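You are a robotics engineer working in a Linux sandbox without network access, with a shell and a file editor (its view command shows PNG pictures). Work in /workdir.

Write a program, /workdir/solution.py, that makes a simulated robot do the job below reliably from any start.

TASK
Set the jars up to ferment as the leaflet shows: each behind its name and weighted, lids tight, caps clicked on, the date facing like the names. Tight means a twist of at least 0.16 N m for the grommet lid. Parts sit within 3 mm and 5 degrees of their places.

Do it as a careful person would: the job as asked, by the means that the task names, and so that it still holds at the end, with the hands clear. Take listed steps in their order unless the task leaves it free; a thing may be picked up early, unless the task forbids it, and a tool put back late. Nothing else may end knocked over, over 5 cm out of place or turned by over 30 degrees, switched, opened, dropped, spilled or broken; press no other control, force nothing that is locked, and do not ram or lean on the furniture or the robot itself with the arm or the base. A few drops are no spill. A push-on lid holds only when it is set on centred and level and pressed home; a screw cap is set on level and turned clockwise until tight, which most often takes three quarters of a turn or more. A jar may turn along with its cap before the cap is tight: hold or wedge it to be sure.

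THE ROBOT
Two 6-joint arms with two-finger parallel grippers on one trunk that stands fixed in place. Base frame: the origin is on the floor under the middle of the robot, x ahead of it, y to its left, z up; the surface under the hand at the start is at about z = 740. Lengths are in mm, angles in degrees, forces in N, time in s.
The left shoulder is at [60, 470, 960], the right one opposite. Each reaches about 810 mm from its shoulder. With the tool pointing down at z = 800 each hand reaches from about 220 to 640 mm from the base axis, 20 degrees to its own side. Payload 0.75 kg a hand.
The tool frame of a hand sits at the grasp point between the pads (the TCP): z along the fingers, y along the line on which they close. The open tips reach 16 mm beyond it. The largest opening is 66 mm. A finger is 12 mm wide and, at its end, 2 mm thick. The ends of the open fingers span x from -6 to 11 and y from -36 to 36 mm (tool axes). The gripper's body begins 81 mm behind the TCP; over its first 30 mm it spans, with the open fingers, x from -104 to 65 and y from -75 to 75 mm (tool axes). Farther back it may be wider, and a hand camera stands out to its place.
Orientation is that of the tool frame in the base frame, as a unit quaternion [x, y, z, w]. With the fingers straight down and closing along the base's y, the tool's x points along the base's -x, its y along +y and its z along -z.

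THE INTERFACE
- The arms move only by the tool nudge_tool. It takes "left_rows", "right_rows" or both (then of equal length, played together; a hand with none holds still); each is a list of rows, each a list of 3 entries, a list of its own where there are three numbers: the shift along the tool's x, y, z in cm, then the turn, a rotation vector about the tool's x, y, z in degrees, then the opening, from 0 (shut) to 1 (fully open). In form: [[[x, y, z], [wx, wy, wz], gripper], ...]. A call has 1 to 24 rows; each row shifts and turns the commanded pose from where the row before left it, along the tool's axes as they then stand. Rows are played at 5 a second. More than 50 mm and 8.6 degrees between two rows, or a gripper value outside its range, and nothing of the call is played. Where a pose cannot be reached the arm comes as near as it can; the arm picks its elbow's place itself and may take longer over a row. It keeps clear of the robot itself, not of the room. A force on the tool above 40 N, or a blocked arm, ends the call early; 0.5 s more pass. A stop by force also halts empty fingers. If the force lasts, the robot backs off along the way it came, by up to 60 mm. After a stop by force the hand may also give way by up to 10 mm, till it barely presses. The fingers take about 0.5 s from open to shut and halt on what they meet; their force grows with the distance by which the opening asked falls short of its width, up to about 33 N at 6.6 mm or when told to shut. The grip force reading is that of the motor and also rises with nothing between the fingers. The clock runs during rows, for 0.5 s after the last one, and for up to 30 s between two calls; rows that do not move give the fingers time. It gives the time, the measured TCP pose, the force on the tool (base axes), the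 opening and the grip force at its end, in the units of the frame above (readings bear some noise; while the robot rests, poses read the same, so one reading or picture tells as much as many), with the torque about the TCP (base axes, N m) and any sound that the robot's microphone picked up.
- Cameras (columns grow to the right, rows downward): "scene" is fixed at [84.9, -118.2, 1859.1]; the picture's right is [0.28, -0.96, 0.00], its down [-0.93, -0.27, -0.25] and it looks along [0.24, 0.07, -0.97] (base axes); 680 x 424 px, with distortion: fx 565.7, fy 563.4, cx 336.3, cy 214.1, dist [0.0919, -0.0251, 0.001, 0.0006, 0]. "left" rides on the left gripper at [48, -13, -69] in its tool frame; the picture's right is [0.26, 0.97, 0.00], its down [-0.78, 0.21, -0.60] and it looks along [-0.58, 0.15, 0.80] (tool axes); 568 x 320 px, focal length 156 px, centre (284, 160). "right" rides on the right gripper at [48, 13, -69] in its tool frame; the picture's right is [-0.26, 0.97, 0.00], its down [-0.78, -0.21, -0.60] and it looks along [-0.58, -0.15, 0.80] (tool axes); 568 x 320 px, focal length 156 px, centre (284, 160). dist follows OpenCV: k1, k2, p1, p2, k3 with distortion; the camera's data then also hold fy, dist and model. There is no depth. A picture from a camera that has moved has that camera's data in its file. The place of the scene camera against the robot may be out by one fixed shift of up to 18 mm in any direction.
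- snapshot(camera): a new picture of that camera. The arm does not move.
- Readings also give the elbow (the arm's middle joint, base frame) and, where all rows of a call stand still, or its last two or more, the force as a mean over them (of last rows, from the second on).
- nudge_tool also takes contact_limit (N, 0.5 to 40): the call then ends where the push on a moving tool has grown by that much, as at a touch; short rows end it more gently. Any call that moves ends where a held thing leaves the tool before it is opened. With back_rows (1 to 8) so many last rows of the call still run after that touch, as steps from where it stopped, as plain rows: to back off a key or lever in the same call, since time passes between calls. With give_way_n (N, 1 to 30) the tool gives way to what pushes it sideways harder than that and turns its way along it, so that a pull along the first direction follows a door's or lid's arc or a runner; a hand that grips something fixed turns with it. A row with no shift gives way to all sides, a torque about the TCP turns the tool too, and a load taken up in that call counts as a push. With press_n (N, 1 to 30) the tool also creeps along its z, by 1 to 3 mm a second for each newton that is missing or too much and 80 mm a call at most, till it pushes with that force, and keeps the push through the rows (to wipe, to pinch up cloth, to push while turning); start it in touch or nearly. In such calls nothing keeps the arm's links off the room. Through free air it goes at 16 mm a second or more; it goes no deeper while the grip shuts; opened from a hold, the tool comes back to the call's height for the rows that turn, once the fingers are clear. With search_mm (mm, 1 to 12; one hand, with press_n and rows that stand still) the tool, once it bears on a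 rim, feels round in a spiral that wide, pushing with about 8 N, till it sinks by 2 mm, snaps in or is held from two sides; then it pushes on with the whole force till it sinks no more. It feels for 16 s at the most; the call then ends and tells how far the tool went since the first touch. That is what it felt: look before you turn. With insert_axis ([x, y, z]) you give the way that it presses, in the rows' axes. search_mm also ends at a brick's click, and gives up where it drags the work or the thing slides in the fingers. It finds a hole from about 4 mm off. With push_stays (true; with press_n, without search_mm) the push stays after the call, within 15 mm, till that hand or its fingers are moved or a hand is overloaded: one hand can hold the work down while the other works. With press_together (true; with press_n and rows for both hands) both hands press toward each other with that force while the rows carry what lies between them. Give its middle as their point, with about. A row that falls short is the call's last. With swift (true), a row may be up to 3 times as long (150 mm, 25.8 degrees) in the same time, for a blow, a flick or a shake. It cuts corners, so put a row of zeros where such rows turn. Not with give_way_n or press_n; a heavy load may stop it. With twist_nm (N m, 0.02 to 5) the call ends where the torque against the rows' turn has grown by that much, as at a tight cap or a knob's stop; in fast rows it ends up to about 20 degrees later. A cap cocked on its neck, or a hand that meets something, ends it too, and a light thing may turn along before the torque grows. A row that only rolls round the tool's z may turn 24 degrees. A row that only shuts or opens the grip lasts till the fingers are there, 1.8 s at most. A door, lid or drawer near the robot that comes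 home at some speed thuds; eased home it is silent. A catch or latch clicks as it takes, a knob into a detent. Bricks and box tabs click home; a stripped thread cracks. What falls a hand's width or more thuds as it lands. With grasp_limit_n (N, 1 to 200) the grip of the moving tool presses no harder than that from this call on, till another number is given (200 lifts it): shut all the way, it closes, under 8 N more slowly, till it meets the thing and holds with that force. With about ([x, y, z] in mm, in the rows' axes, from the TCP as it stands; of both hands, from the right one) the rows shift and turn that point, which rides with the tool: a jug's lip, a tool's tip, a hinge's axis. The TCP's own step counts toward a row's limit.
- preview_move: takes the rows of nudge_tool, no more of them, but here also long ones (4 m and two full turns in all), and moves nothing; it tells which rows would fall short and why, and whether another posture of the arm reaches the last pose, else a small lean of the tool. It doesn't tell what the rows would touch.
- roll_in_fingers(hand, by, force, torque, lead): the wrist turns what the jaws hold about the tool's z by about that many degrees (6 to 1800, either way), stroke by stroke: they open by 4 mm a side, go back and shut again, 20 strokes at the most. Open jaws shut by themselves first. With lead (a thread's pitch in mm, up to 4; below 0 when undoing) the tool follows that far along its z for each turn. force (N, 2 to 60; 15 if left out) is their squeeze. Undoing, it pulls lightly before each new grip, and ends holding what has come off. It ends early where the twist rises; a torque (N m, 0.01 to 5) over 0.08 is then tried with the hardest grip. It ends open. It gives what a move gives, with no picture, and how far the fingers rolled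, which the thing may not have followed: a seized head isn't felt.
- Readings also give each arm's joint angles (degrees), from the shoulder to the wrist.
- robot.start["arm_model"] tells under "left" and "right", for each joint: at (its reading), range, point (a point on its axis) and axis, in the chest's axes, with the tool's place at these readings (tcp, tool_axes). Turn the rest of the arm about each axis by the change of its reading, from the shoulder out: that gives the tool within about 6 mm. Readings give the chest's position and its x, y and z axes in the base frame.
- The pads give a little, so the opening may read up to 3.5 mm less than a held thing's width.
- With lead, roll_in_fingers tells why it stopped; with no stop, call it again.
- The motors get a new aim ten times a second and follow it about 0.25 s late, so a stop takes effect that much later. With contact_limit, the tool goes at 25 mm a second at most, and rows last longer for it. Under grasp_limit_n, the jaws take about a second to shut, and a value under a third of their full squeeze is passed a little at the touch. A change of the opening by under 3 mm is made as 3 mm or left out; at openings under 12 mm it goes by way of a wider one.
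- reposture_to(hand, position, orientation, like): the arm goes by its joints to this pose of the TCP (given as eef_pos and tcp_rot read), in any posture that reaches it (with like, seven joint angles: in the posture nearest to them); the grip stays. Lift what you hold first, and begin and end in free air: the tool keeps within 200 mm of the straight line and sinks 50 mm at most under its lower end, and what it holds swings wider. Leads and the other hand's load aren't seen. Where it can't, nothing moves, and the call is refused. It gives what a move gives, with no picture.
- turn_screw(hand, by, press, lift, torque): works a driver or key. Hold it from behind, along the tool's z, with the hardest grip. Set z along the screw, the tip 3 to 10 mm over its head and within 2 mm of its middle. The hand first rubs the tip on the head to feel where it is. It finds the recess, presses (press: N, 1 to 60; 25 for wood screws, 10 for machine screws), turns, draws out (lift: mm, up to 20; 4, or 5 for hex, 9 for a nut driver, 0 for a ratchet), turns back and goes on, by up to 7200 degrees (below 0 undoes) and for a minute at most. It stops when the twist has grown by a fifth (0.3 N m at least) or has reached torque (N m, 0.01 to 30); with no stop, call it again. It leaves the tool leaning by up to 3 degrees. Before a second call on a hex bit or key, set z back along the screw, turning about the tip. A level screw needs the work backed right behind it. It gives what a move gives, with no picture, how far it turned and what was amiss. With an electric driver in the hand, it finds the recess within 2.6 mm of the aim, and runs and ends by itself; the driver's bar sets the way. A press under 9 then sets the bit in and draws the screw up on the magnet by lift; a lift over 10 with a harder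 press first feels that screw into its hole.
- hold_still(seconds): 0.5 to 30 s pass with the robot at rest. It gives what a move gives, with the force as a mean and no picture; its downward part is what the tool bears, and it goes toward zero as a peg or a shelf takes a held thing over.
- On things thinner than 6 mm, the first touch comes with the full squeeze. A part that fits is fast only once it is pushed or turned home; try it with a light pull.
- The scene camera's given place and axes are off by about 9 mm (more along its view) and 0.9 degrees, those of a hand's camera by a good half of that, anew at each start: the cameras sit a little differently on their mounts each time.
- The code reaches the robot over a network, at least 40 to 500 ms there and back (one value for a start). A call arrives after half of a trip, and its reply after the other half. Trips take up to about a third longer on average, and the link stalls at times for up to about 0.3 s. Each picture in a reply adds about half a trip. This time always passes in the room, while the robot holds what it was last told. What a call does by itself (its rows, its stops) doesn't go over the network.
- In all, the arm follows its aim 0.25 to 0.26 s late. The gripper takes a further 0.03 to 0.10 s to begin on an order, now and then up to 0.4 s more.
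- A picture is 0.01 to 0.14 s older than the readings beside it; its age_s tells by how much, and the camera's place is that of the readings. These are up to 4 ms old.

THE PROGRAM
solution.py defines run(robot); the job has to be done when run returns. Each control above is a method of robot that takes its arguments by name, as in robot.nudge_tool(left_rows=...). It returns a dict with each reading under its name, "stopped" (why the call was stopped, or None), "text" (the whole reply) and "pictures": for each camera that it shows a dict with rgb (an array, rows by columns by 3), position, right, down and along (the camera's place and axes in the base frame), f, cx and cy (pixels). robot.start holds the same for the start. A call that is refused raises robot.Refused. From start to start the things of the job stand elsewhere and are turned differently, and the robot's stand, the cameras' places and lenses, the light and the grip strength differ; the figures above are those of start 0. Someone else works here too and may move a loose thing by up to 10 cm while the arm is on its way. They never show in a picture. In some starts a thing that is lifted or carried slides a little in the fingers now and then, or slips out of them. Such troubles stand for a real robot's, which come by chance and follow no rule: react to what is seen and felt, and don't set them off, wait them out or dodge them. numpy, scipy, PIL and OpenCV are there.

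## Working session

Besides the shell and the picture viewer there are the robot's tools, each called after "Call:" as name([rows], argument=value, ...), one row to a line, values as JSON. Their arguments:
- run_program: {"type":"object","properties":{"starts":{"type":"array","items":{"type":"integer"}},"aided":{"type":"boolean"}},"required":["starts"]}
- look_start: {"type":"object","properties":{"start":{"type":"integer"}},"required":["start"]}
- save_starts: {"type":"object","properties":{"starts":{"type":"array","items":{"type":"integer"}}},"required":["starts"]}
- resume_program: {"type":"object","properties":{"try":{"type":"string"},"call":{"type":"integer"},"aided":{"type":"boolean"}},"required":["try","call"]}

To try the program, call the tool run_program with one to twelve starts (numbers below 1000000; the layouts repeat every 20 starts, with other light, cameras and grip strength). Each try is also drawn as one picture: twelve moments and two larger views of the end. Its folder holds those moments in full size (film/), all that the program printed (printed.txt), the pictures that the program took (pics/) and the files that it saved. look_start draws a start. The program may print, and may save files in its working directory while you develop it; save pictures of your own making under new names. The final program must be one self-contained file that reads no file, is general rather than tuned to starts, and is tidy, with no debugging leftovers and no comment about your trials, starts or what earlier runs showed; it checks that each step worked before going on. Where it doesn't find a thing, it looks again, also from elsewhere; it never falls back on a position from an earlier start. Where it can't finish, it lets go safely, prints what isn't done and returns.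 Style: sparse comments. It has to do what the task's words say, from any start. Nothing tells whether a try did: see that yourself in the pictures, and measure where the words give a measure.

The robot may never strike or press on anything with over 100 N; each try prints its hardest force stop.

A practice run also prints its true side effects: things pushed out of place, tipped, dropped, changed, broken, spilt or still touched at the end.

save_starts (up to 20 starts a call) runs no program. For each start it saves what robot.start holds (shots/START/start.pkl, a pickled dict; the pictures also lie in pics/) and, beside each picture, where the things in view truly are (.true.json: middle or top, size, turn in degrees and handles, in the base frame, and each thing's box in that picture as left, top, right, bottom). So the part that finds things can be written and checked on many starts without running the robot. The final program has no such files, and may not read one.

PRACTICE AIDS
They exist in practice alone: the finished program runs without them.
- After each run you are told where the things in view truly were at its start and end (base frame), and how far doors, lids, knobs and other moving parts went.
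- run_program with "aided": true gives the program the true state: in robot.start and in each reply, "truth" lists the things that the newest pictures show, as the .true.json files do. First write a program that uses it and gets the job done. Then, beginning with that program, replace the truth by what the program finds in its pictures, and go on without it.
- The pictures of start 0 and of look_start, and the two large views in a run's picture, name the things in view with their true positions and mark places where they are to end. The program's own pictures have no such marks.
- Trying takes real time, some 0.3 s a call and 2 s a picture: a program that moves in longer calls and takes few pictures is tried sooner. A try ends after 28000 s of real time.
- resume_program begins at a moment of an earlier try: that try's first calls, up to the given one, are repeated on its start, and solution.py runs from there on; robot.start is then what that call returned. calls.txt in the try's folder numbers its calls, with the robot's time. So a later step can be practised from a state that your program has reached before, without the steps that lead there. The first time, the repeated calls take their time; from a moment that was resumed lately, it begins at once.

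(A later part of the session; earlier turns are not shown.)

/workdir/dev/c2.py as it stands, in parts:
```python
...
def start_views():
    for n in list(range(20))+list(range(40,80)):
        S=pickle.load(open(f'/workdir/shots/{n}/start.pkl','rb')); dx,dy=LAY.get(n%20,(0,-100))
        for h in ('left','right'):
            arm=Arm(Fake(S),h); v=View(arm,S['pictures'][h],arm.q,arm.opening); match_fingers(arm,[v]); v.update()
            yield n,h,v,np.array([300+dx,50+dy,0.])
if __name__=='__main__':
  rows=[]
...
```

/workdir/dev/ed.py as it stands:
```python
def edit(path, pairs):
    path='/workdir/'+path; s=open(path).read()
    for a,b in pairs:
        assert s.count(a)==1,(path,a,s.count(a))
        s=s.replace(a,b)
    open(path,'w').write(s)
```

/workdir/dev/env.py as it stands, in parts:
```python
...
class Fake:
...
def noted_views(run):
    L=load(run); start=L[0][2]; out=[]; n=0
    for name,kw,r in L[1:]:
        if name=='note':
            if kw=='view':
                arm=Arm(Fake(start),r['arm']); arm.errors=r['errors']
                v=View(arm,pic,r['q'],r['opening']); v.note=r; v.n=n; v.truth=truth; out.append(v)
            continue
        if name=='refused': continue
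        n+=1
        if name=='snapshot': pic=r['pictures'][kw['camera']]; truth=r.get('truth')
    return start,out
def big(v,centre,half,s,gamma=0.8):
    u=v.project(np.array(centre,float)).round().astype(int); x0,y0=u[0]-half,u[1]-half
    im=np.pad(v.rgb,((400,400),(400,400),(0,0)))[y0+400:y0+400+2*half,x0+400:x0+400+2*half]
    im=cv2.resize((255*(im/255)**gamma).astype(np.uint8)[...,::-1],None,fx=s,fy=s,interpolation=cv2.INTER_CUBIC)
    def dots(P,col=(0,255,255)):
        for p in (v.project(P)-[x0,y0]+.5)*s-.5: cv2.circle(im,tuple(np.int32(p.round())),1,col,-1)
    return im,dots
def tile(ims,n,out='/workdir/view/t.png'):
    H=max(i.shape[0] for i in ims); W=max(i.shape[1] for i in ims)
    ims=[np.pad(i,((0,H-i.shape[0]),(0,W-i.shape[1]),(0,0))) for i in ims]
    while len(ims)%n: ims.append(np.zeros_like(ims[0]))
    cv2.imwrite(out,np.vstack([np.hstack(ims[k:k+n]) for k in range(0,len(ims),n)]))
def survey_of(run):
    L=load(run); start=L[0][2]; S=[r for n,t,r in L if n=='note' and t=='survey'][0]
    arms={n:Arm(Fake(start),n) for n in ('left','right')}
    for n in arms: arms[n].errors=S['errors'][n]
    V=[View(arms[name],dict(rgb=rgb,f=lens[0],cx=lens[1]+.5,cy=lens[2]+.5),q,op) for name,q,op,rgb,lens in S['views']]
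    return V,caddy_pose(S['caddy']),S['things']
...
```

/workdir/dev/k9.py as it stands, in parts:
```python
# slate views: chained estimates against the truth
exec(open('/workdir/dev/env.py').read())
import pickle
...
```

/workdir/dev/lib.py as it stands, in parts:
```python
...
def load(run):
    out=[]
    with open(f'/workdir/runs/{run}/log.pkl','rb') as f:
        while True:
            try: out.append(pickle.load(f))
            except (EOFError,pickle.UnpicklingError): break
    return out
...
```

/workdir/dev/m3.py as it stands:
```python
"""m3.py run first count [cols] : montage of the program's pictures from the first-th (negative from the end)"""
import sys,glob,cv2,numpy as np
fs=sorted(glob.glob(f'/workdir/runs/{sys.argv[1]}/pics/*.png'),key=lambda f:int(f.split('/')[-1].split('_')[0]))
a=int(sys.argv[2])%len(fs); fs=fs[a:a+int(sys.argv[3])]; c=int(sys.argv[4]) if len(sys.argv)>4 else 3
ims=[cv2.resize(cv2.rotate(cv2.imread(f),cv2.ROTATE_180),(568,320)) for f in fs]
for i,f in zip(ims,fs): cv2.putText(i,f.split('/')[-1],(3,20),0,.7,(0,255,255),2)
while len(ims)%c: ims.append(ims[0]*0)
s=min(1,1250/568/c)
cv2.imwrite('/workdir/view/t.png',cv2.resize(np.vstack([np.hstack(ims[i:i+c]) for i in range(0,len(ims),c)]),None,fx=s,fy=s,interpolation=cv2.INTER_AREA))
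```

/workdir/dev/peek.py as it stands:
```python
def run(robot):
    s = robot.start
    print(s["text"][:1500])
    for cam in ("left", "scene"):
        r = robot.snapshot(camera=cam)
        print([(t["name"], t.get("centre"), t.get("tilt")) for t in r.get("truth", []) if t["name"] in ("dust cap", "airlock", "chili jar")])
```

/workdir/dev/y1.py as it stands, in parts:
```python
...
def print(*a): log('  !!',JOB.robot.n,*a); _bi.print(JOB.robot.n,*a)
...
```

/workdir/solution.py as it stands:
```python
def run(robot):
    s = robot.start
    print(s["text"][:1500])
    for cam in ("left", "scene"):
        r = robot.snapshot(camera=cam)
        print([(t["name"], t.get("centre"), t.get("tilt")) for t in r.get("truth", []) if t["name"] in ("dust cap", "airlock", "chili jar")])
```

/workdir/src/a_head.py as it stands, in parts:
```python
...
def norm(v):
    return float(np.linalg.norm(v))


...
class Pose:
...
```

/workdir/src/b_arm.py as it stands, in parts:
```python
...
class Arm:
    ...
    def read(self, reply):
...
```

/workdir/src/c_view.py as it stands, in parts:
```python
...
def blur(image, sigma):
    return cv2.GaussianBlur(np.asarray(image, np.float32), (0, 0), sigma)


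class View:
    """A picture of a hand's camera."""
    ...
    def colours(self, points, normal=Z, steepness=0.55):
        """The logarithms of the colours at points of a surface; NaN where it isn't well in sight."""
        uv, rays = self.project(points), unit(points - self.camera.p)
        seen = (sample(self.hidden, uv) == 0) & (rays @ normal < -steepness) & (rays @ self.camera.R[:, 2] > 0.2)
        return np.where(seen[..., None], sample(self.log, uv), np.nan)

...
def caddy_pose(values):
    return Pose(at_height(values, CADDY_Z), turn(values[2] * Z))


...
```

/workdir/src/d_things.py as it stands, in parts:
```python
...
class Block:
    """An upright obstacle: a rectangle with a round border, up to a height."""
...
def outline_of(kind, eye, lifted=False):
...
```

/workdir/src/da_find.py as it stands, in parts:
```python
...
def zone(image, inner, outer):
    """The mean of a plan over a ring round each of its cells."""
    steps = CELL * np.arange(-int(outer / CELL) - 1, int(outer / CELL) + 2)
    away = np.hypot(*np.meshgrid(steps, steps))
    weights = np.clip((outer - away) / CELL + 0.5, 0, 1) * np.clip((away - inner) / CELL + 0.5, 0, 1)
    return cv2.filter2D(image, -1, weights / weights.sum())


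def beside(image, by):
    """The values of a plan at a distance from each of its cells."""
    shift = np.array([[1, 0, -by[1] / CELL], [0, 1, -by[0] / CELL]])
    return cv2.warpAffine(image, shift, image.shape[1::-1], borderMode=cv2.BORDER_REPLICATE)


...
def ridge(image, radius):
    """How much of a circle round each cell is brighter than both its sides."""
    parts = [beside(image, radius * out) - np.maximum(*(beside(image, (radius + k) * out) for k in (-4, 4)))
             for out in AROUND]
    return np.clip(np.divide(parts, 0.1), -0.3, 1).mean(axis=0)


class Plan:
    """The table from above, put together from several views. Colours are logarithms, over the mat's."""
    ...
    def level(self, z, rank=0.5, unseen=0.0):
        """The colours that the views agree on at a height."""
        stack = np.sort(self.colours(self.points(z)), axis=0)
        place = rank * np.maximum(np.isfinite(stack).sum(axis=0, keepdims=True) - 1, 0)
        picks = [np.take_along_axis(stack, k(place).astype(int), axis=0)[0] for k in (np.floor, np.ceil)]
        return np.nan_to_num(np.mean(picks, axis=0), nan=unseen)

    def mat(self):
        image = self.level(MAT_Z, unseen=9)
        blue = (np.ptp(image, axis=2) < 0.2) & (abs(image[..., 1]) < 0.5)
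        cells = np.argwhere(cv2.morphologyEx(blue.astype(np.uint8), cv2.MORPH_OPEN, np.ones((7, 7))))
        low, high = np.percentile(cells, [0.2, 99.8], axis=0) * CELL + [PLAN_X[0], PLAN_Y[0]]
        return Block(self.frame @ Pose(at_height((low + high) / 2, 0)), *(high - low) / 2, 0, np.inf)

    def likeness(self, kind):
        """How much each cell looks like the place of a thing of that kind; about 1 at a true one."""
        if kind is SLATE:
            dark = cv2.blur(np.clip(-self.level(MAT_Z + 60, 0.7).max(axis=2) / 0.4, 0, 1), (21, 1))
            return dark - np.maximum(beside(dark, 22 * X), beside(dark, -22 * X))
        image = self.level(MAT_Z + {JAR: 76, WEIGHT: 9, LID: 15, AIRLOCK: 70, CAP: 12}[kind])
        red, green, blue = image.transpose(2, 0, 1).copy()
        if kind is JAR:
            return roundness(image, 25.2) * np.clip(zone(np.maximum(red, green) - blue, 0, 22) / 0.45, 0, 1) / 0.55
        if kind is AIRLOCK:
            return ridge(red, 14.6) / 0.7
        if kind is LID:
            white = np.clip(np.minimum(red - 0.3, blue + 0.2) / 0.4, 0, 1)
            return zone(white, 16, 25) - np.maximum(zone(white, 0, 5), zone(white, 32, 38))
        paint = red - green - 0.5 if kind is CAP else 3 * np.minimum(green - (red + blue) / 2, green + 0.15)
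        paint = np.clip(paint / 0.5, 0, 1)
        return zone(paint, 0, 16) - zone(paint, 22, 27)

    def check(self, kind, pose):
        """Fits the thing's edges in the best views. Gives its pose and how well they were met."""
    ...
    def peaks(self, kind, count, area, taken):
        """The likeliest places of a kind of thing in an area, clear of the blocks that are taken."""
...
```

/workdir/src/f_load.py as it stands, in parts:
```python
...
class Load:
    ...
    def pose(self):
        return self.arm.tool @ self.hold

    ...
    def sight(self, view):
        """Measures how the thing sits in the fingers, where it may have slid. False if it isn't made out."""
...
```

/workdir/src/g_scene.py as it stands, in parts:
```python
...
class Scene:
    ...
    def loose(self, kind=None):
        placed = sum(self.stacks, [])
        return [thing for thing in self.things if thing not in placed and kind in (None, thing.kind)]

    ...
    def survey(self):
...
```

Call:
resume_program(try="034_start1011", call=681, aided=true)

```text
start 1011: the program ran to its end; ended at 1057 s after 2 calls; force stops 0; side effects: fs cap0 is still touched; picture: runs/035_start1011/film.png
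truly, at the start (base frame, mm): chili jar middle [435.0, 335.0, 804.0], turned -90.0 degrees; glass weight middle [290.0, 420.0, 765.0], turned -90.0 degrees; airlock middle [455.0, -170.0, 791.0], turned -90.0 degrees; mustard green jar middle [435.0, 245.0, 804.0], turned -90.0 degrees; glass weight middle [290.0, 340.0, 765.0], turned -90.0 degrees; airlock middle [455.0, -240.0, 791.0], turned -90.0 degrees; carrot jar middle [439.0, 413.0, 804.0], turned -2.0 degrees; glass weight middle [290.0, 260.0, 765.0], turned -90.0 degrees; airlock middle [455.0, -310.0, 791.0], turned -90.0 degrees; date slate middle [350.0, -205.0, 789.0], turned -90.0 degrees; grommet lid middle [462.0, 131.0, 767.0], turned -57.0 degrees; dust cap middle [255.0, -170.0, 760.0], turned -90.0 degrees; grommet lid middle [464.0, 39.0, 767.0], turned 114.0 degrees; dust cap middle [255.0, -245.0, 760.0], turned -90.0 degrees; grommet lid middle [445.0, -50.0, 767.0], turned -90.0 degrees; dust cap middle [257.0, -346.0, 760.0], turned 32.0 degrees
truly, at the end (base frame, mm): chili jar middle [299.0, 149.0, 814.0], turned -150.0 degrees; glass weight middle [298.0, 152.0, 851.0], turned -158.0 degrees; airlock middle [299.0, 149.0, 898.0], turned -30.0 degrees; mustard green jar middle [300.0, 50.0, 814.0], turned -138.0 degrees; glass weight middle [300.0, 51.0, 851.0], turned -155.0 degrees; airlock middle [300.0, 50.0, 898.0], turned -70.0 degrees; carrot jar middle [300.0, -49.0, 814.0], turned -65.0 degrees; glass weight middle [300.0, -51.0, 851.0], turned -131.0 degrees; airlock middle [300.0, -49.0, 898.0], turned -81.0 degrees; grommet lid middle [299.0, 149.0, 866.0], turned -108.0 degrees; dust cap middle [299.0, 149.0, 931.0], turned -174.0 degrees; grommet lid middle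 [300.0, 50.0, 866.0], turned 1.0 degrees; dust cap middle [255.0, -245.0, 760.0], turned -90.0 degrees; grommet lid middle [300.0, -49.0, 866.0], turned -114.0 degrees; dust cap middle [257.0, -346.0, 760.0], turned 32.0 degrees; jar caddy middle [307.0, 50.0, 772.0], turned -90.0 degrees
clock: 1056.2
left_eef_pos: [294.5, 150.5, 944.9]
left_tcp_rot: [0.455, 0.889, -0.05, 0.036]
left_contact_force: [-0.1, 1.1, 8.9]
left_wrist_torque: [0.05, -0.01, 0.01]
left_opening: 37.1
left_finger_force: 30.7
left_joint angles: [51.9, 6.8, 0.0, 104.2, 4.0, 63.0, -3.9]
left_elbow: [118.9, 394.8, 1250.9]
right_eef_pos: [309.9, -490.5, 1006.8]
right_tcp_rot: [0.023, 1.0, 0.016, 0.003]
right_contact_force: [0.8, 0.3, -0.5]
right_wrist_torque: [0.03, -0.02, 0.01]
right_opening: 66.1
right_finger_force: 0.1
right_joint angles: [-6.2, -19.7, 0.0, 120.4, 2.0, 79.1, -4.0]
right_elbow: [15.0, -465.1, 1263.0]
left joints allow a turn about the tool's z of: [170.0, -180.0]
chest position: [-0.3, 0.1, 959.9]
chest axes: [[1.0, 0.0, 0.0001], [0.0, 1.0, 0.0], [-0.0001, 0.0, 1.0]]
[('chili jar', [299.0, 149.0, 814.0], 0), ('airlock', [299.0, 149.0, 898.0], 0), ('airlock', [300.0, 50.0, 898.0], 0), ('airlock', [300.0, -49.0, 898.0], 0), ('dust cap', [299.0, 149.0, 931.0], 0), ('dust cap', [255.0, -245.0, 760.0], 0), ('dust cap', [257.0, -346.0, 760.0], 0)]
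[('chili jar', [299.0, 149.0, 814.0], 0), ('airlock', [299.0, 149.0, 898.0], 0), ('airlock', [300.0, 50.0, 898.0], 0), ('airlock', [300.0, -49.0, 898.0], 0), ('dust cap', [299.0, 149.0, 931.0], 0), ('dust cap', [255.0, -245.0, 760.0], 0), ('dust cap', [257.0, -346.0, 760.0], 0)]
```

Call:
save_starts(starts=[1035,1011])

```text
shots/1035: start.pkl, pics/000_scene.true.json, pics/000_right.true.json, pics/000_left.true.json
shots/1011: start.pkl, pics/000_scene.true.json, pics/000_right.true.json, pics/000_left.true.json
```

Call:
resume_program(try="034_start1011", call=688, aided=true)

```text
start 1011: the program ran to its end; ended at 1066 s after 2 calls; force stops 0; side effects: fs cap0 is still touched; picture: runs/037_start1011/film.png
truly, at the start (base frame, mm): chili jar middle [435.0, 335.0, 804.0], turned -90.0 degrees; glass weight middle [290.0, 420.0, 765.0], turned -90.0 degrees; airlock middle [455.0, -170.0, 791.0], turned -90.0 degrees; mustard green jar middle [435.0, 245.0, 804.0], turned -90.0 degrees; glass weight middle [290.0, 340.0, 765.0], turned -90.0 degrees; airlock middle [455.0, -240.0, 791.0], turned -90.0 degrees; carrot jar middle [439.0, 413.0, 804.0], turned -2.0 degrees; glass weight middle [290.0, 260.0, 765.0], turned -90.0 degrees; airlock middle [455.0, -310.0, 791.0], turned -90.0 degrees; date slate middle [350.0, -205.0, 789.0], turned -90.0 degrees; grommet lid middle [462.0, 131.0, 767.0], turned -57.0 degrees; dust cap middle [255.0, -170.0, 760.0], turned -90.0 degrees; grommet lid middle [464.0, 39.0, 767.0], turned 114.0 degrees; dust cap middle [255.0, -245.0, 760.0], turned -90.0 degrees; grommet lid middle [445.0, -50.0, 767.0], turned -90.0 degrees; dust cap middle [257.0, -346.0, 760.0], turned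 32.0 degrees
truly, at the end (base frame, mm): chili jar middle [299.0, 150.0, 814.0], turned -150.0 degrees; glass weight middle [298.0, 152.0, 851.0], turned -158.0 degrees; airlock middle [298.0, 152.0, 899.0], turned -29.0 degrees; mustard green jar middle [300.0, 50.0, 814.0], turned -138.0 degrees; glass weight middle [300.0, 51.0, 851.0], turned -155.0 degrees; airlock middle [300.0, 50.0, 898.0], turned -70.0 degrees; carrot jar middle [300.0, -49.0, 814.0], turned -65.0 degrees; glass weight middle [300.0, -51.0, 851.0], turned -131.0 degrees; airlock middle [300.0, -49.0, 898.0], turned -81.0 degrees; grommet lid middle [299.0, 150.0, 866.0], turned -108.0 degrees; dust cap middle [296.0, 155.0, 931.0], turned -173.0 degrees; grommet lid middle [300.0, 50.0, 866.0], turned 1.0 degrees; dust cap middle [255.0, -245.0, 760.0], turned -90.0 degrees; grommet lid middle [300.0, -49.0, 866.0], turned -114.0 degrees; dust cap middle [257.0, -346.0, 760.0], turned 32.0 degrees; jar caddy middle [307.0, 50.0, 772.0], turned -90.0 degrees
clock: 1065.8
left_eef_pos: [290.0, 158.6, 924.0]
left_tcp_rot: [0.458, 0.888, -0.028, 0.008]
left_contact_force: [2.0, -1.4, 10.9]
left_wrist_torque: [0.01, -0.05, -0.01]
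left_opening: 33.2
left_finger_force: 30.4
left_joint angles: [52.2, 9.1, 0.0, 105.2, 2.8, 63.6, -3.6]
left_elbow: [124.9, 385.8, 1246.9]
right_eef_pos: [309.7, -490.6, 1006.9]
right_tcp_rot: [0.023, 1.0, 0.016, 0.004]
right_contact_force: [0.7, 0.3, -0.5]
right_wrist_torque: [0.03, -0.01, 0.01]
right_opening: 66.1
right_finger_force: 0.1
right_joint angles: [-6.2, -19.7, 0.0, 120.4, 2.0, 79.1, -4.0]
right_elbow: [15.0, -465.1, 1263.0]
left joints allow a turn about the tool's z of: [170.0, -170.0]
chest position: [-0.3, -0.0, 959.9]
chest axes: [[1.0, 0.0, 0.0001], [0.0, 1.0, 0.0001], [-0.0001, -0.0001, 1.0]]
[('chili jar', [299.0, 150.0, 814.0], 0), ('airlock', [298.0, 152.0, 899.0], 5), ('airlock', [300.0, 50.0, 898.0], 0), ('airlock', [300.0, -49.0, 898.0], 0), ('dust cap', [296.0, 155.0, 931.0], 5), ('dust cap', [255.0, -245.0, 760.0], 0), ('dust cap', [257.0, -346.0, 760.0], 0)]
[('chili jar', [299.0, 150.0, 814.0], 0), ('airlock', [298.0, 152.0, 899.0], 5), ('airlock', [300.0, 50.0, 898.0], 0), ('airlock', [300.0, -49.0, 898.0], 0), ('dust cap', [296.0, 155.0, 931.0], 5), ('dust cap', [255.0, -245.0, 760.0], 0), ('dust cap', [257.0, -346.0, 760.0], 0)]
```

```bash
cd /workdir && cat > dev/replay.py <<'E'
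"""Replays the survey of a run from its saved pictures"""
exec(open('/workdir/dev/env.py').read())
import json,pickle
def replay_survey(run,stock=None):
    n=int(run.split('start')[1]); 
    p=f'/workdir/shots/{n}/start.pkl'
    start=pickle.load(open(p if os.path.exists(p) else '/workdir/shots/1035/start.pkl','rb'))
    fs=sorted(glob.glob(f'/workdir/runs/{run}/pics/*.png'),key=lambda f:int(f.split('/')[-1].split('_')[0]))[3:]
    class R(Fake):
        def snapshot(s,camera):
            f=fs.pop(0); assert camera in f,f
            j=json.load(open(f.replace('.png','.json'))); j['rgb']=cv2.imread(f)[...,::-1]; return {'pictures':{camera:j}}
    class J(Job):
        def take_stock(s,views):
            s.views=list(views); ok=super().take_stock(views)
            print(len(views),{k.name:len(s.loose(k)) for k in COUNTS}); return ok
    def play(self,commands): self.command=commands[-1]; self.q=self.aim.copy()
    Arm.play=play
    job=J(R(start))
    try: job.survey()
    except Trouble as t: print(t)
    return job
if __name__=='__main__':
    job=replay_survey(sys.argv[1])
    for t in job.things: print(t,t.pose.p)
    pickle.dump(([(v.arm.name,v.q,v.opening,v.rgb.astype(np.uint8),v.lens) for v in job.views],{a.name:a.errors for a in job.arms},np.r_[job.caddy.p[:2],job.caddy.yaw]),open(f'/workdir/dev/_sv_{sys.argv[1]}.pkl','wb'))
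E
time python dev/replay.py 034_start1035
```

```text
22 {'cap': 3, 'lid': 3, 'jar': 3, 'weight': 3, 'airlock': 1, 'slate': 1}
30 {'cap': 3, 'lid': 3, 'jar': 3, 'weight': 3, 'airlock': 0, 'slate': 1}
38 {'cap': 3, 'lid': 3, 'jar': 3, 'weight': 3, 'airlock': 0, 'slate': 1}
46 {'cap': 3, 'lid': 3, 'jar': 3, 'weight': 3, 'airlock': 1, 'slate': 1}
not all parts were found
cap [ 357.44 -395.61  754.  ]
cap [ 373.13 -305.62  754.  ]
cap [ 365.84 -496.2   754.  ]
lid [536.39 -80.31 754.  ]
lid [547.95  -0.15 754.  ]
lid [ 555.01 -223.07  754.  ]
jar [538.23 185.52 754.  ]
jar [539.24 276.63 754.  ]
jar [524.49 105.04 754.  ]
weight [385.43  89.01 754.  ]
weight [391.64 189.84 754.  ]
weight [408.36 287.84 754.  ]
airlock [ 556.27 -320.74  758.  ]
slate [ 452.7  -355.75  754.  ]
real	0m45.424s
user	0m39.697s
sys	0m4.253s
```

```bash
cd /workdir && cp backup/solution_032.py solution.py
python - <<'E'
import glob,re,numpy as np
for f in sorted(glob.glob('/workdir/runs/02[79]*/log.txt')+glob.glob('/workdir/runs/031*/log.txt')):
    txt=open(f).read(); out=[]
    for blk in re.split(r'== \d+ ',txt):
        if not blk.startswith('cap'): continue
        P=re.findall(r'press (\d+) \[(.*?)\] \[(.*?)\] (\w+)',blk); s=''; prev=0; done=False
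        for F,p,f_,sn in P:
            F=int(F); z=float(p.split()[2])
            if F==6 and prev<6: s+=' |'; done=False
            if F>prev and not done: s+=f' {z:.1f}'+(f'*{F}' if sn=='True' else ''); done=sn=='True'
            prev=F
        out.append(s)
    print(f.split('/')[-2][4:],'\n   '.join(out))
E
```

```text
start33  | 0.1 -0.5 -1.2*12
    | 1.3 -0.3 -0.6 -1.0 -1.0 -1.9*21
    | -0.8 -1.8*9
start41  | -0.2 -0.3 -0.4 -0.6 -1.8*18
    | -1.3 -1.4 -1.6 -2.6*15
    | -1.3 -1.5 -1.7 -2.5*15
start44  | 0.1 -0.2 -0.3 -0.3 -1.3*18
    | -0.3 -0.8 -1.0 -1.9*15
    | -0.0 -1.4*9
start49  | -1.0 -1.1 -1.2 -2.2*15
    | -1.0 -1.1 -1.1 -1.5 -4.1*18
    | -0.9 -1.1 -1.2 -2.4*15
start51  | -0.6 -0.7 -1.0 -1.1 -2.4*18
    | -0.6 -1.0 -1.8*12
    | -1.0 -1.1 -1.2 -2.5*15
start54  | 0.9 0.9 0.7 0.6 -0.4*18
    | -0.7 -0.9 -0.8 -1.9*15
    | -0.9 -1.2 -2.3 -3.1*15
start55  | 0.3 0.3 -0.1 -0.9*15
    | 0.3 0.0 -1.1*12
    | -1.0 -2.0*9
start60  | -0.7 -1.3*9
    | -0.7 -0.9 -1.4*12
    | -0.2 -0.3 -1.5*12
start68  | -0.0 -1.0*9
    | -0.0 -0.1 -1.0*12
    | -0.4 -0.3 -0.4 -0.4 -0.9*18
start76  | 0.1 0.0 0.0 -0.2 -7.3*18
    | -0.3 -0.4 -0.5 -1.7*15
    | -1.3 -1.6 -2.3*12
start100  | -0.7 -0.7 -1.7*12
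    | -1.3 -1.4 -1.7 -2.7*15
    | -1.5 -1.7 -2.7*12
start104  | -1.4 -1.3 -1.4 -1.6 -2.0 -10.7*21
    | -1.4 -2.2 -2.6 -3.1 -3.6*18
    | -2.0 -2.1 -2.8*12
start105  | -0.5 -0.7 -0.8 -1.7*15
    | -0.5 -0.6 -0.9 -2.0*15
    | -0.5 -1.8*9
start109  | -1.0 -2.0*9
    | -1.2 -1.3 -2.2*12
    | -1.4 -1.9 -2.5*12
start113  | -0.3 -1.3*9
    | -1.1 -1.3 -1.5 -1.6 -6.9*18
    | -1.3 -1.5 -1.8 -2.9*15
start115  | -0.5 -0.6 -0.8 -1.4*15
    | -0.1 0.1 -0.0 -1.2*15
    | -0.2 -0.4 -1.0*12
start133 
start93  | -0.1 -0.1 -0.4 -1.2*15
    | -0.1 -0.1 -0.3 -1.5*15
    | -0.4 -0.8 -1.7*12
start109  | -0.6 -1.2*9
    | -1.0 -2.1*9
    | -1.2 -1.4 -1.4*12
start119  | -0.6 -1.3*9
    | -0.5 -1.4*9
    | -0.3 -0.4 -1.1*12
start122  | 0.5 0.4 0.1 -1.2*15
    | 0.4 -0.5*9
    | -0.3 -1.5*9
start128  | -0.4 -0.6 -1.5*12
    | -0.3 -0.5 -1.6*12
    | -1.0 -2.2*9
start133  | -1.5*6
    | -0.5 -0.9 -1.9*12
    | -0.8 -1.6*9
start138  | 1.3 0.6 -0.2*12
    | -0.2 -0.8 -1.5*12
    | -0.9*6
```

```bash
cd /workdir && cat > dev/m5.py <<'E'
exec(open('/workdir/dev/env.py').read())
import pickle
def sv(run):
    V,E,c=pickle.load(open(f'/workdir/dev/_sv_{run}.pkl','rb')); start=pickle.load(open('/workdir/shots/1035/start.pkl','rb'))
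    arms={n:Arm(Fake(start),n) for n in E}
    for n in arms: arms[n].errors=E[n]
    return [View(arms[n],dict(rgb=rgb,f=l[0],cx=l[1]+.5,cy=l[2]+.5),q,op) for n,q,op,rgb,l in V],caddy_pose(c)
if __name__=='__main__':
    V,caddy=sv('034_start1035'); ims=[]
    for N in (22,46):
        plan=Plan(V[:N],caddy); mat=plan.mat()
        for like,p in plan.peaks(AIRLOCK,6,mat,[]):
            pose=Pose(p,caddy.R); s=[]
            for view in sorted(V[:N],key=lambda v:norm(v.camera.p-pose@(46*Z))):
                o=outline_of(AIRLOCK,pose.inv()@view.camera.p)
                if len(s)<4 and np.isfinite(view.colours(pose@o.points)).mean()>0.8:
                    q,m=sight(view,o,pose,4,view.hidden); s.append(f'{view.arm.name[0]}{norm(view.camera.p-pose@(46*Z)):.0f}:{m:.2f}{(q.p-p)[:2].round(1)}')
                    if N==22 and len(ims)<12:
                        im,dots=big(view,q@(46*Z),32,5); dots(q@o.points); ims.append(im)
            print(N,round(like,2),p,*s)
    tile(ims,4)
E
python dev/m5.py
```

```text
22 0.75 [512.04   9.13 758.  ] l199:0.23[ 1. -2.] l231:0.37[1.3 3.4] l240:0.18[-3. -4.] l288:0.43[3.1 6.3]
22 0.64 [ 513.91 -212.87  758.  ] r197:0.17[-4.7 -4.9] r225:0.32[6.3 4.8] r280:0.29[ 1.5 -5.6] r285:0.34[0.  5.2]
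22 0.56 [514.01 -36.87 758.  ] l214:0.26[-4.4 -5. ] r225:0.23[2.4 4.2] l238:0.16[-4.2  3.1] r251:0.15[0.3 0.7]
22 0.49 [ 555.85 -318.89  758.  ] r283:0.57[-0.1 -3.6] r288:0.61[-2.7  0.6] r330:0.54[ 2.6 -5.8] r334:0.60[-0.3 -4.3]
22 0.47 [491.99 -76.86 758.  ] r200:0.12[-4.1  4.8] l224:0.13[ 8.8 -1. ] l227:0.23[-7.3  5.7] r234:0.25[-1.9  4.4]
22 0.46 [ 357.88 -270.78  758.  ] r211:0.09[5.6 0.8] r267:0.12[-0.8  7.6] r283:0.15[ 3.6 -0.3] r342:0.41[-0.6  1.9]
46 0.67 [508.04   7.13 758.  ] l197:0.33[ 5.3 -0.6] l229:0.35[4.  5.1] l237:0.16[ 1.6 -1.8] l286:0.30[ 5.6 -5.8]
46 0.45 [506.   -60.87 758.  ] r211:0.21[0.6 4.6] l221:0.28[0.9 1.3] l234:0.29[ 0.8 -4.3] r243:0.20[ 6.3 -6.1]
46 0.45 [ 559.85 -318.9   758.  ] r273:0.64[-3.2 -0.2] r285:0.60[-4.  -3.5] r286:0.60[-3.9 -1.8] r289:0.59[-4.8 -3.4]
46 0.44 [496.02 -16.86 758.  ] l199:0.15[ 2.8 -3.9] l225:0.22[-2.8  3.3] l250:0.14[-4.2 -3.2] r263:0.05[-1.2 -5.5]
46 0.39 [ 373.79 -414.79  758.  ] r260:0.07[ 2.9 -2.4] r261:0.04[-4.2 -4.7] r262:0.07[ 2.6 -2.7] r263:0.11[-3.8 -5.4]
46 0.38 [ 559.81 -390.9   758.  ] r277:0.60[-3.   2.9] r284:0.52[-4.1 -0. ] r286:0.50[-4.2  1.4] r287:0.61[-4.7  0.1]
```

View /workdir/view/t.png

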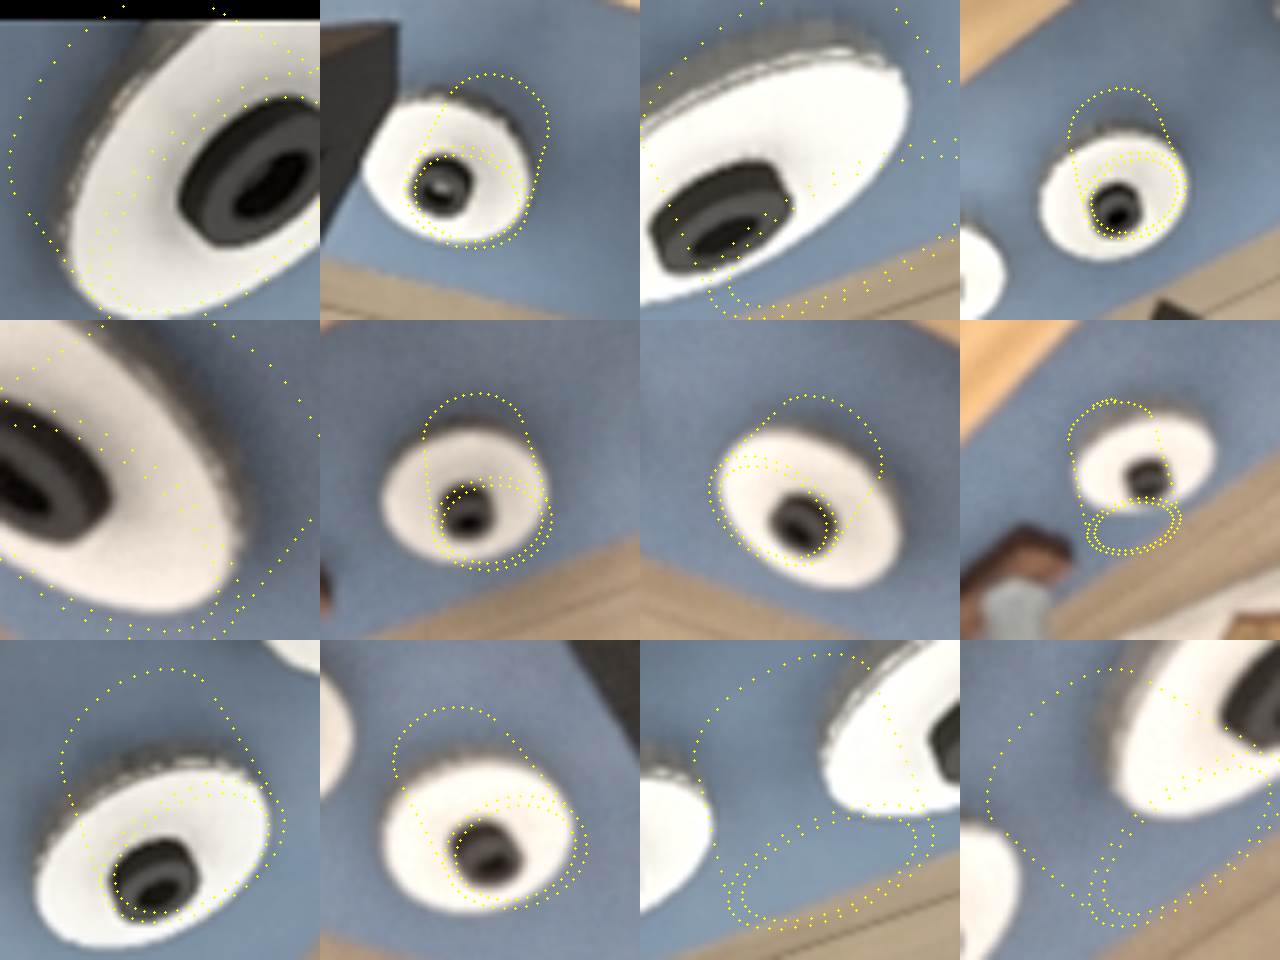

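```bash
cd /workdir && cat > dev/m6.py <<'E'
exec(open('/workdir/dev/m5.py').read().split("if __name__")[0])
ims=[]
for V,caddy in (sv('034_start1035'),survey_of('031_start122')[:2],survey_of('031_start119')[:2]):
    plan=Plan(V[:22],caddy); xs=slice(100,200); ys=slice(30,200)
    for z in (824,800,778):
        im=plan.level(z)[xs,ys]; ims.append(cv2.resize(np.clip(np.exp(im)*[90,110,135]-12,0,255).astype(np.uint8)[::-1,::-1,::-1],None,fx=2,fy=2))
    l=plan.likeness(AIRLOCK)[xs,ys]; ims.append(cv2.resize(np.clip(l*255,0,255).astype(np.uint8)[::-1,::-1,None].repeat(3,2),None,fx=2,fy=2))
tile(ims,4)
E
python dev/m6.py; ls runs/*/log.pkl | wc -l; cat dev/plan2.py | head -30
```

```text
79
exec(open('/workdir/dev/env.py').read())
import pickle,json,time
np.set_printoptions(precision=0)
K={k.name:k for k in COUNTS}
for s in map(int,sys.argv[1:]):
    start=load('020_start4')[0][2]; T={}
    for f in glob.glob(f'/workdir/shots/{s}/**/*.true.json',recursive=True):
        d=json.load(open(f))
        for t in (d if isinstance(d,list) else d.get('things',d.get('truth',[]))): T[tuple(t['centre'])]=t
    job=Job(Fake(start)); A=np.array([t['centre'] for t in T.values() if t['name']=='airlock']); c=np.round((A.mean(0)[:2]-[155,-290])/50)*50
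    job.slate_turn=np.eye(3); job.caddy=caddy_pose([*c,0]); job.mat=Block(job.caddy@Pose(50*X),157,417,0,np.inf)
    for t in T.values():
        k=K.get(t['name'].split()[-1])
        if k: job.things.append(Thing(k,Pose(np.array(t['centre'])-k.height/2*Z),0,{'chili':0,'green':1,'carrot':2}.get(t['name'].split()[-2]) if k is JAR else None))
    job.note_fixtures(); out=''; t0=time.time()
    for kind,place in STEPS:
        seat=job.seat(kind,place); L=[t for t in job.loose(kind) if t.place in (None,place)]
        if not L: out+=f' {kind.name[0]}?'; job.stacks[place].append(Thing(kind,seat)); continue
        th=min(L,key=lambda t:norm(t.pose.p-seat.p)); out+=' '+kind.name[0]+':'
        try:
            for _ in range(4):
                leg=plan_route(job.arms,th,seat,job.blocks(th),job.blocks(th,*job.stacks[place]),job.spots()); th.pose=leg.place; out+=f'{leg.arm.name[0].upper()}{leg.lean}'+('' if leg.cost<0.6*leg.lean+8 else f'({leg.cost-0.6*leg.lean:.0f})')
                if leg.last: break
        except Trouble: out+='FAIL'; th.pose=seat
        job.stacks[place].append(th)
    print(s,c,out,round(time.time()-t0))
```

View /workdir/view/t.png

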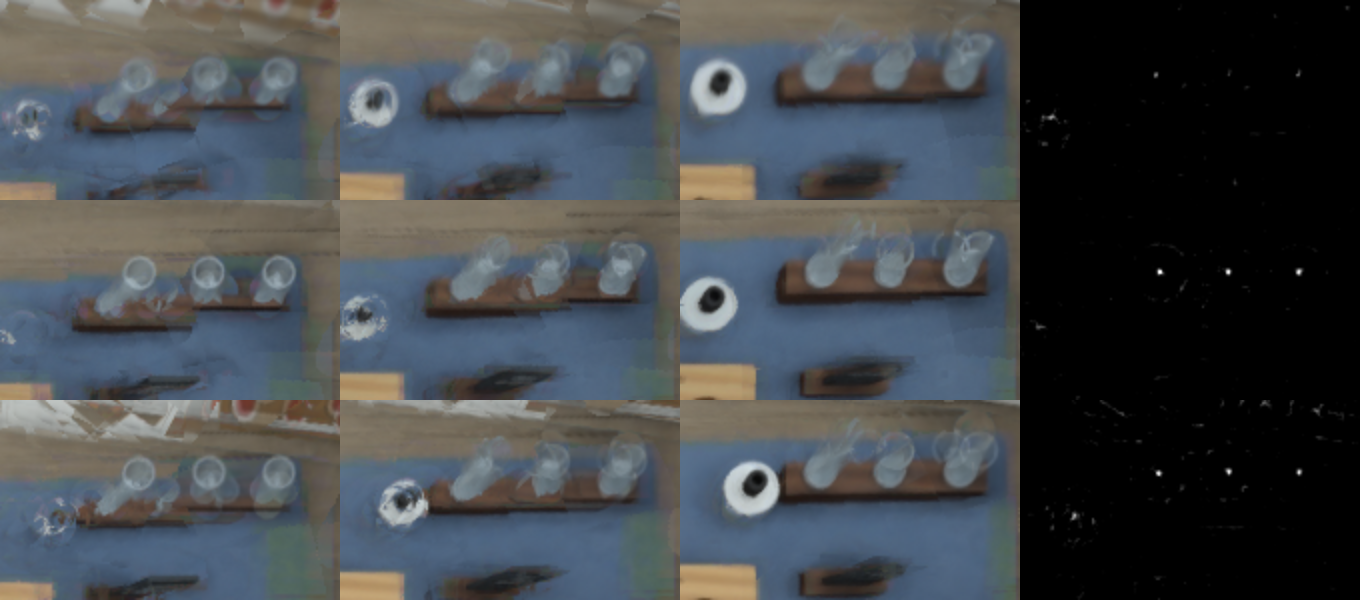

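```bash
cd /workdir && nproc && cat > dev/m7.py <<'E'
"""caches surveys of many runs in dev/sv/"""
import os,sys
os.environ['OMP_NUM_THREADS']=os.environ['OPENBLAS_NUM_THREADS']='1'
exec(open('/workdir/dev/replay.py').read().split("if __name__")[0])
from multiprocessing import Pool
cv2.setNumThreads(1)
os.makedirs('/workdir/dev/sv',exist_ok=True)
def one(run):
    out=f'/workdir/dev/sv/{run.split("start")[1]}.pkl'
    if os.path.exists(out): return
    try:
        if os.path.exists(f'/workdir/runs/{run}/log.pkl'):
            V,c,_=survey_of(run); 
        else:
            job=replay_survey(run); V,c=job.views,job.caddy
    except Exception as e: print(run,repr(e)[:80]); return
    pickle.dump(([(v.arm.name,v.q,v.opening,v.rgb.astype(np.uint8),v.lens) for v in V],{v.arm.name:v.arm.errors for v in V},np.r_[c.p[:2],c.yaw]),open(out,'wb'))
runs={}
for d in sorted(glob.glob('/workdir/runs/0*_start*')):
    r=d.split('/')[-1]
    if r[:3] in sys.argv[1:]: runs[r.split('start')[1]]=r
with Pool(os.cpu_count()) as p: p.map(one,list(runs.values()),1)
E
time python dev/m7.py 027 029 031 033 034 | sort | uniq -c; ls dev/sv | wc -l
```

```text
2
43
real	3m40.789s
user	6m5.811s
sys	0m17.135s
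```

```bash
cd /workdir && python - <<'E'
exec(open('/workdir/dev/ed.py').read())
edit('src/da_find.py',[('''        if kind is AIRLOCK:
            return ridge(red, 14.6) / 0.7
''','''        if kind is AIRLOCK:  # a bright rim over a light patch on the dark stand
            foot = self.level(MAT_Z + 26)[..., 2].copy()
            stand = np.maximum(*(beside(zone(foot, 0, 5), side * Y) for side in (-24, 24)))
            return np.clip((zone(foot, 0, 9) - stand) / 0.6, 0, 1) * (0.5 + 0.7 * ridge(red, 14.6))
''')])
E
cat > dev/m8.py <<'E'
"""m8.py blur: margins of the finder on the cached surveys"""
import os,sys
os.environ['OMP_NUM_THREADS']=os.environ['OPENBLAS_NUM_THREADS']='1'
exec(open('/workdir/dev/env.py').read())
import pickle
from multiprocessing import Pool
cv2.setNumThreads(1)
OFF={0:(0,0),3:(0,0),11:(0,0),1:(50,-150),2:(50,-150),6:(50,-150),12:(50,-150),4:(100,-100),5:(0,-50),9:(100,-200),13:(100,0),15:(100,-150),16:(0,-150),19:(0,-150)}
start=pickle.load(open('/workdir/shots/1035/start.pkl','rb'))
def sv(n,sigma=0,gain=1):
    V,E,c=pickle.load(open(f'/workdir/dev/sv/{n}.pkl','rb'))
    arms={n:Arm(Fake(start),n) for n in E}
    for k in arms: arms[k].errors=E[k]
    rng=np.random.default_rng(0)
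    f=lambda im: np.clip(gain*(blur(im,sigma)+rng.normal(0,1.5,im.shape) if sigma else im),0,255)
    return [View(arms[k],dict(rgb=f(rgb),f=l[0],cx=l[1]+.5,cy=l[2]+.5),q,op) for k,q,op,rgb,l in V[:22]],caddy_pose(c)
def airlocks(n):
    V,caddy=sv(n,float(sys.argv[1])); plan=Plan(V,caddy); mat=plan.mat()
    T=caddy@np.array([[155,y,758-790] for y in (-220,-290,-360)]); true,false=[],[0]
    for like,p in plan.peaks(AIRLOCK,8,mat,[Block(caddy@Pose(8*X),52,150,0,790)]):
        pose,met=plan.check(AIRLOCK,Pose(p,caddy.R)); d=np.linalg.norm(T-p,axis=1).min()
        if d<10: true.append(f'{like:.2f}/{met:.2f}/{d:.0f}/{np.linalg.norm(T-pose.p,axis=1).min():.1f}')
        else: false.append(f'{like:.2f}/{met:.2f}')
    return f'{n} {" ".join(true)} | {" ".join(false[1:4])}'
if __name__=='__main__':
    N=sorted(int(f[:-4]) for f in os.listdir('/workdir/dev/sv'))
    with Pool(2) as p:
        for s in p.imap(airlocks,N[::int(sys.argv[2])]): print(s)
E
time python dev/m8.py 0 1
```

```text
33 1.00/0.87/1/0.9 0.96/0.85/1/0.9 0.86/0.89/1/1.2 | 0.57/0.37 0.45/0.26 0.43/0.21
41 0.99/0.72/1/1.0 0.98/0.66/1/1.0 0.85/0.68/1/0.9 | 0.51/0.18 0.40/0.00 0.39/0.27
44 1.00/0.87/1/1.2 1.00/0.92/1/0.8 1.00/0.91/1/0.9 | 0.50/0.28 0.45/0.18 0.41/0.37
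49 1.00/0.90/1/0.4 1.00/0.87/1/0.3 0.98/0.88/1/0.3 | 0.33/0.29 0.33/0.18
51 1.00/0.86/1/0.6 1.00/0.91/1/0.4 0.98/0.88/1/0.4 | 0.41/0.28 0.39/0.00 0.39/0.24
54 1.00/0.76/1/1.1 0.92/0.69/1/1.0 0.73/0.75/1/0.6 | 0.42/0.00 0.42/0.00 0.42/0.20
55 1.00/0.89/1/0.7 1.00/0.89/1/0.6 1.00/0.90/1/0.9 | 0.41/0.20 0.40/0.26 0.35/0.29
60 1.00/0.90/1/1.0 1.00/0.88/1/1.0 0.90/0.88/1/0.6 | 0.48/0.28 0.41/0.00 0.37/0.14
68 1.00/0.88/1/0.9 0.95/0.85/1/1.4 0.87/0.92/1/0.8 | 0.50/0.00 0.42/0.00 0.38/0.00
76 1.00/0.78/1/0.3 0.84/0.64/3/0.9 0.73/0.67/1/0.7 | 0.48/0.14 0.46/0.24 0.36/0.00
93 1.00/0.88/1/1.1 1.00/0.88/1/1.7 0.64/0.90/3/1.5 | 0.53/0.00 0.46/0.26 0.42/0.00
100 1.00/0.74/1/1.0 0.91/0.75/1/1.0 0.51/0.70/1/1.2 | 0.44/0.29 0.44/0.27 0.37/0.21
104 0.96/0.64/1/1.4 0.92/0.68/1/2.0 0.91/0.74/1/0.6 | 0.47/0.00 0.46/0.18 0.41/0.27
105 1.00/0.93/1/1.2 0.99/0.88/1/1.7 0.94/0.90/1/1.2 | 0.40/0.00 0.40/0.00 0.35/0.24
109 0.95/0.67/1/1.9 0.92/0.69/1/0.9 0.87/0.73/1/0.8 | 0.43/0.20 0.40/0.31 0.36/0.23
113 0.90/0.81/1/1.2 0.87/0.82/1/1.2 0.72/0.85/1/1.4 | 0.50/0.41 0.45/0.23 0.44/0.15
115 1.00/0.90/1/0.6 1.00/0.87/1/1.3 1.00/0.90/1/0.4 | 0.41/0.25 0.36/0.22 0.32/0.00
119 1.00/0.90/1/0.5 1.00/0.88/3/1.7 0.94/0.92/1/1.5 | 0.44/0.00 0.44/0.23 0.40/0.25
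122 1.00/0.93/3/1.4 1.00/0.89/4/0.4 1.00/0.91/3/1.4 | 0.41/0.00 0.37/0.23 0.32/0.27
128 0.91/0.81/1/1.3 0.78/0.58/1/0.5 0.76/0.63/2/1.0 | 0.46/0.00 0.42/0.20 0.38/0.24
133 0.95/0.85/1/0.9 0.89/0.82/1/1.8 0.58/0.83/3/1.6 | 0.49/0.00 0.45/0.26 0.41/0.00
138 1.00/0.88/7/4.7 0.97/0.94/5/4.9 0.73/0.85/3/1.8 | 0.58/0.32 0.48/0.00 0.38/0.20
1000 0.97/0.90/1/1.3 0.95/0.88/1/1.7 0.71/0.84/3/2.1 | 0.48/0.00 0.36/0.26 0.34/0.33
1001 0.90/0.69/3/1.2 0.86/0.71/1/1.1 0.82/0.70/4/0.9 | 0.43/0.24 0.39/0.00 0.36/0.32
1002 0.95/0.84/2/0.8 0.92/0.87/1/1.0 0.81/0.78/1/1.0 | 0.43/0.00 0.39/0.00 0.39/0.27
1003 0.89/0.88/1/2.9 0.80/0.88/3/3.1 0.64/0.81/7/4.6 | 0.56/0.41 0.43/0.15 0.40/0.26
1004 1.00/0.85/1/1.1 0.97/0.89/2/1.0 0.96/0.88/1/1.0 | 0.44/0.30 0.40/0.19 0.39/0.00
1005 1.00/0.88/2/2.5 1.00/0.90/1/1.2 0.92/0.90/1/2.2 | 0.42/0.27 0.40/0.00 0.40/0.21
1006 1.00/0.89/2/2.6 1.00/0.84/1/1.6 1.00/0.83/1/2.1 | 0.43/0.14 0.38/0.22 0.37/0.24
1007 1.00/0.85/1/0.7 0.97/0.76/1/1.1 0.94/0.74/1/1.6 | 0.47/0.00 0.43/0.26 0.39/0.00
1009 0.90/0.73/1/1.9 0.88/0.80/3/3.0 0.84/0.74/1/0.9 | 0.42/0.00 0.34/0.00 0.34/0.23
1010 1.00/0.85/1/1.4 1.00/0.82/1/2.7 0.95/0.81/1/2.9 | 0.46/0.00 0.37/0.00 0.33/0.27
1011 0.81/0.76/1/2.4 0.76/0.70/4/3.9 0.74/0.65/1/4.5 | 0.45/0.31 0.43/0.00 0.38/0.27
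1012 1.00/0.86/1/0.6 1.00/0.87/1/1.5 0.98/0.90/1/1.1 | 0.39/0.00 0.30/0.16
1013 0.86/0.86/1/2.0 0.80/0.85/1/1.5 0.55/0.86/3/1.0 | 0.53/0.00 0.47/0.33 0.45/0.23
1014 0.94/0.83/2/1.2 0.86/0.81/2/2.0 0.72/0.74/1/0.5 | 0.46/0.00 0.44/0.26 0.41/0.16
1016 1.00/0.86/1/0.8 0.90/0.80/2/3.2 0.87/0.83/2/3.3 | 0.44/0.24 0.42/0.00 0.41/0.00
1017 0.96/0.68/1/0.4 0.82/0.62/4/0.8 0.72/0.62/4/1.5 | 0.51/0.19 0.49/0.30 0.44/0.00
1018 1.00/0.92/4/0.8 1.00/0.82/5/3.6 0.89/0.87/5/4.0 | 0.61/0.00 0.47/0.26 0.47/0.20
1019 0.93/0.82/1/1.0 0.89/0.68/1/2.8 0.77/0.73/3/2.6 | 0.51/0.28 0.48/0.00 0.46/0.28
1024 0.99/0.85/2/1.1 0.92/0.76/1/1.0 0.92/0.82/1/0.5 | 0.51/0.21 0.50/0.00 0.40/0.30
1029 0.86/0.86/1/1.6 0.82/0.79/1/0.2 0.74/0.83/1/0.8 | 0.43/0.18 0.37/0.32 0.33/0.18
1035 0.70/0.58/2/2.2 0.68/0.00/1/1.0 0.63/0.54/1/2.8 | 0.42/0.22 0.37/0.17 0.37/0.16
real	0m41.089s
user	1m10.620s
sys	0m6.201s
```

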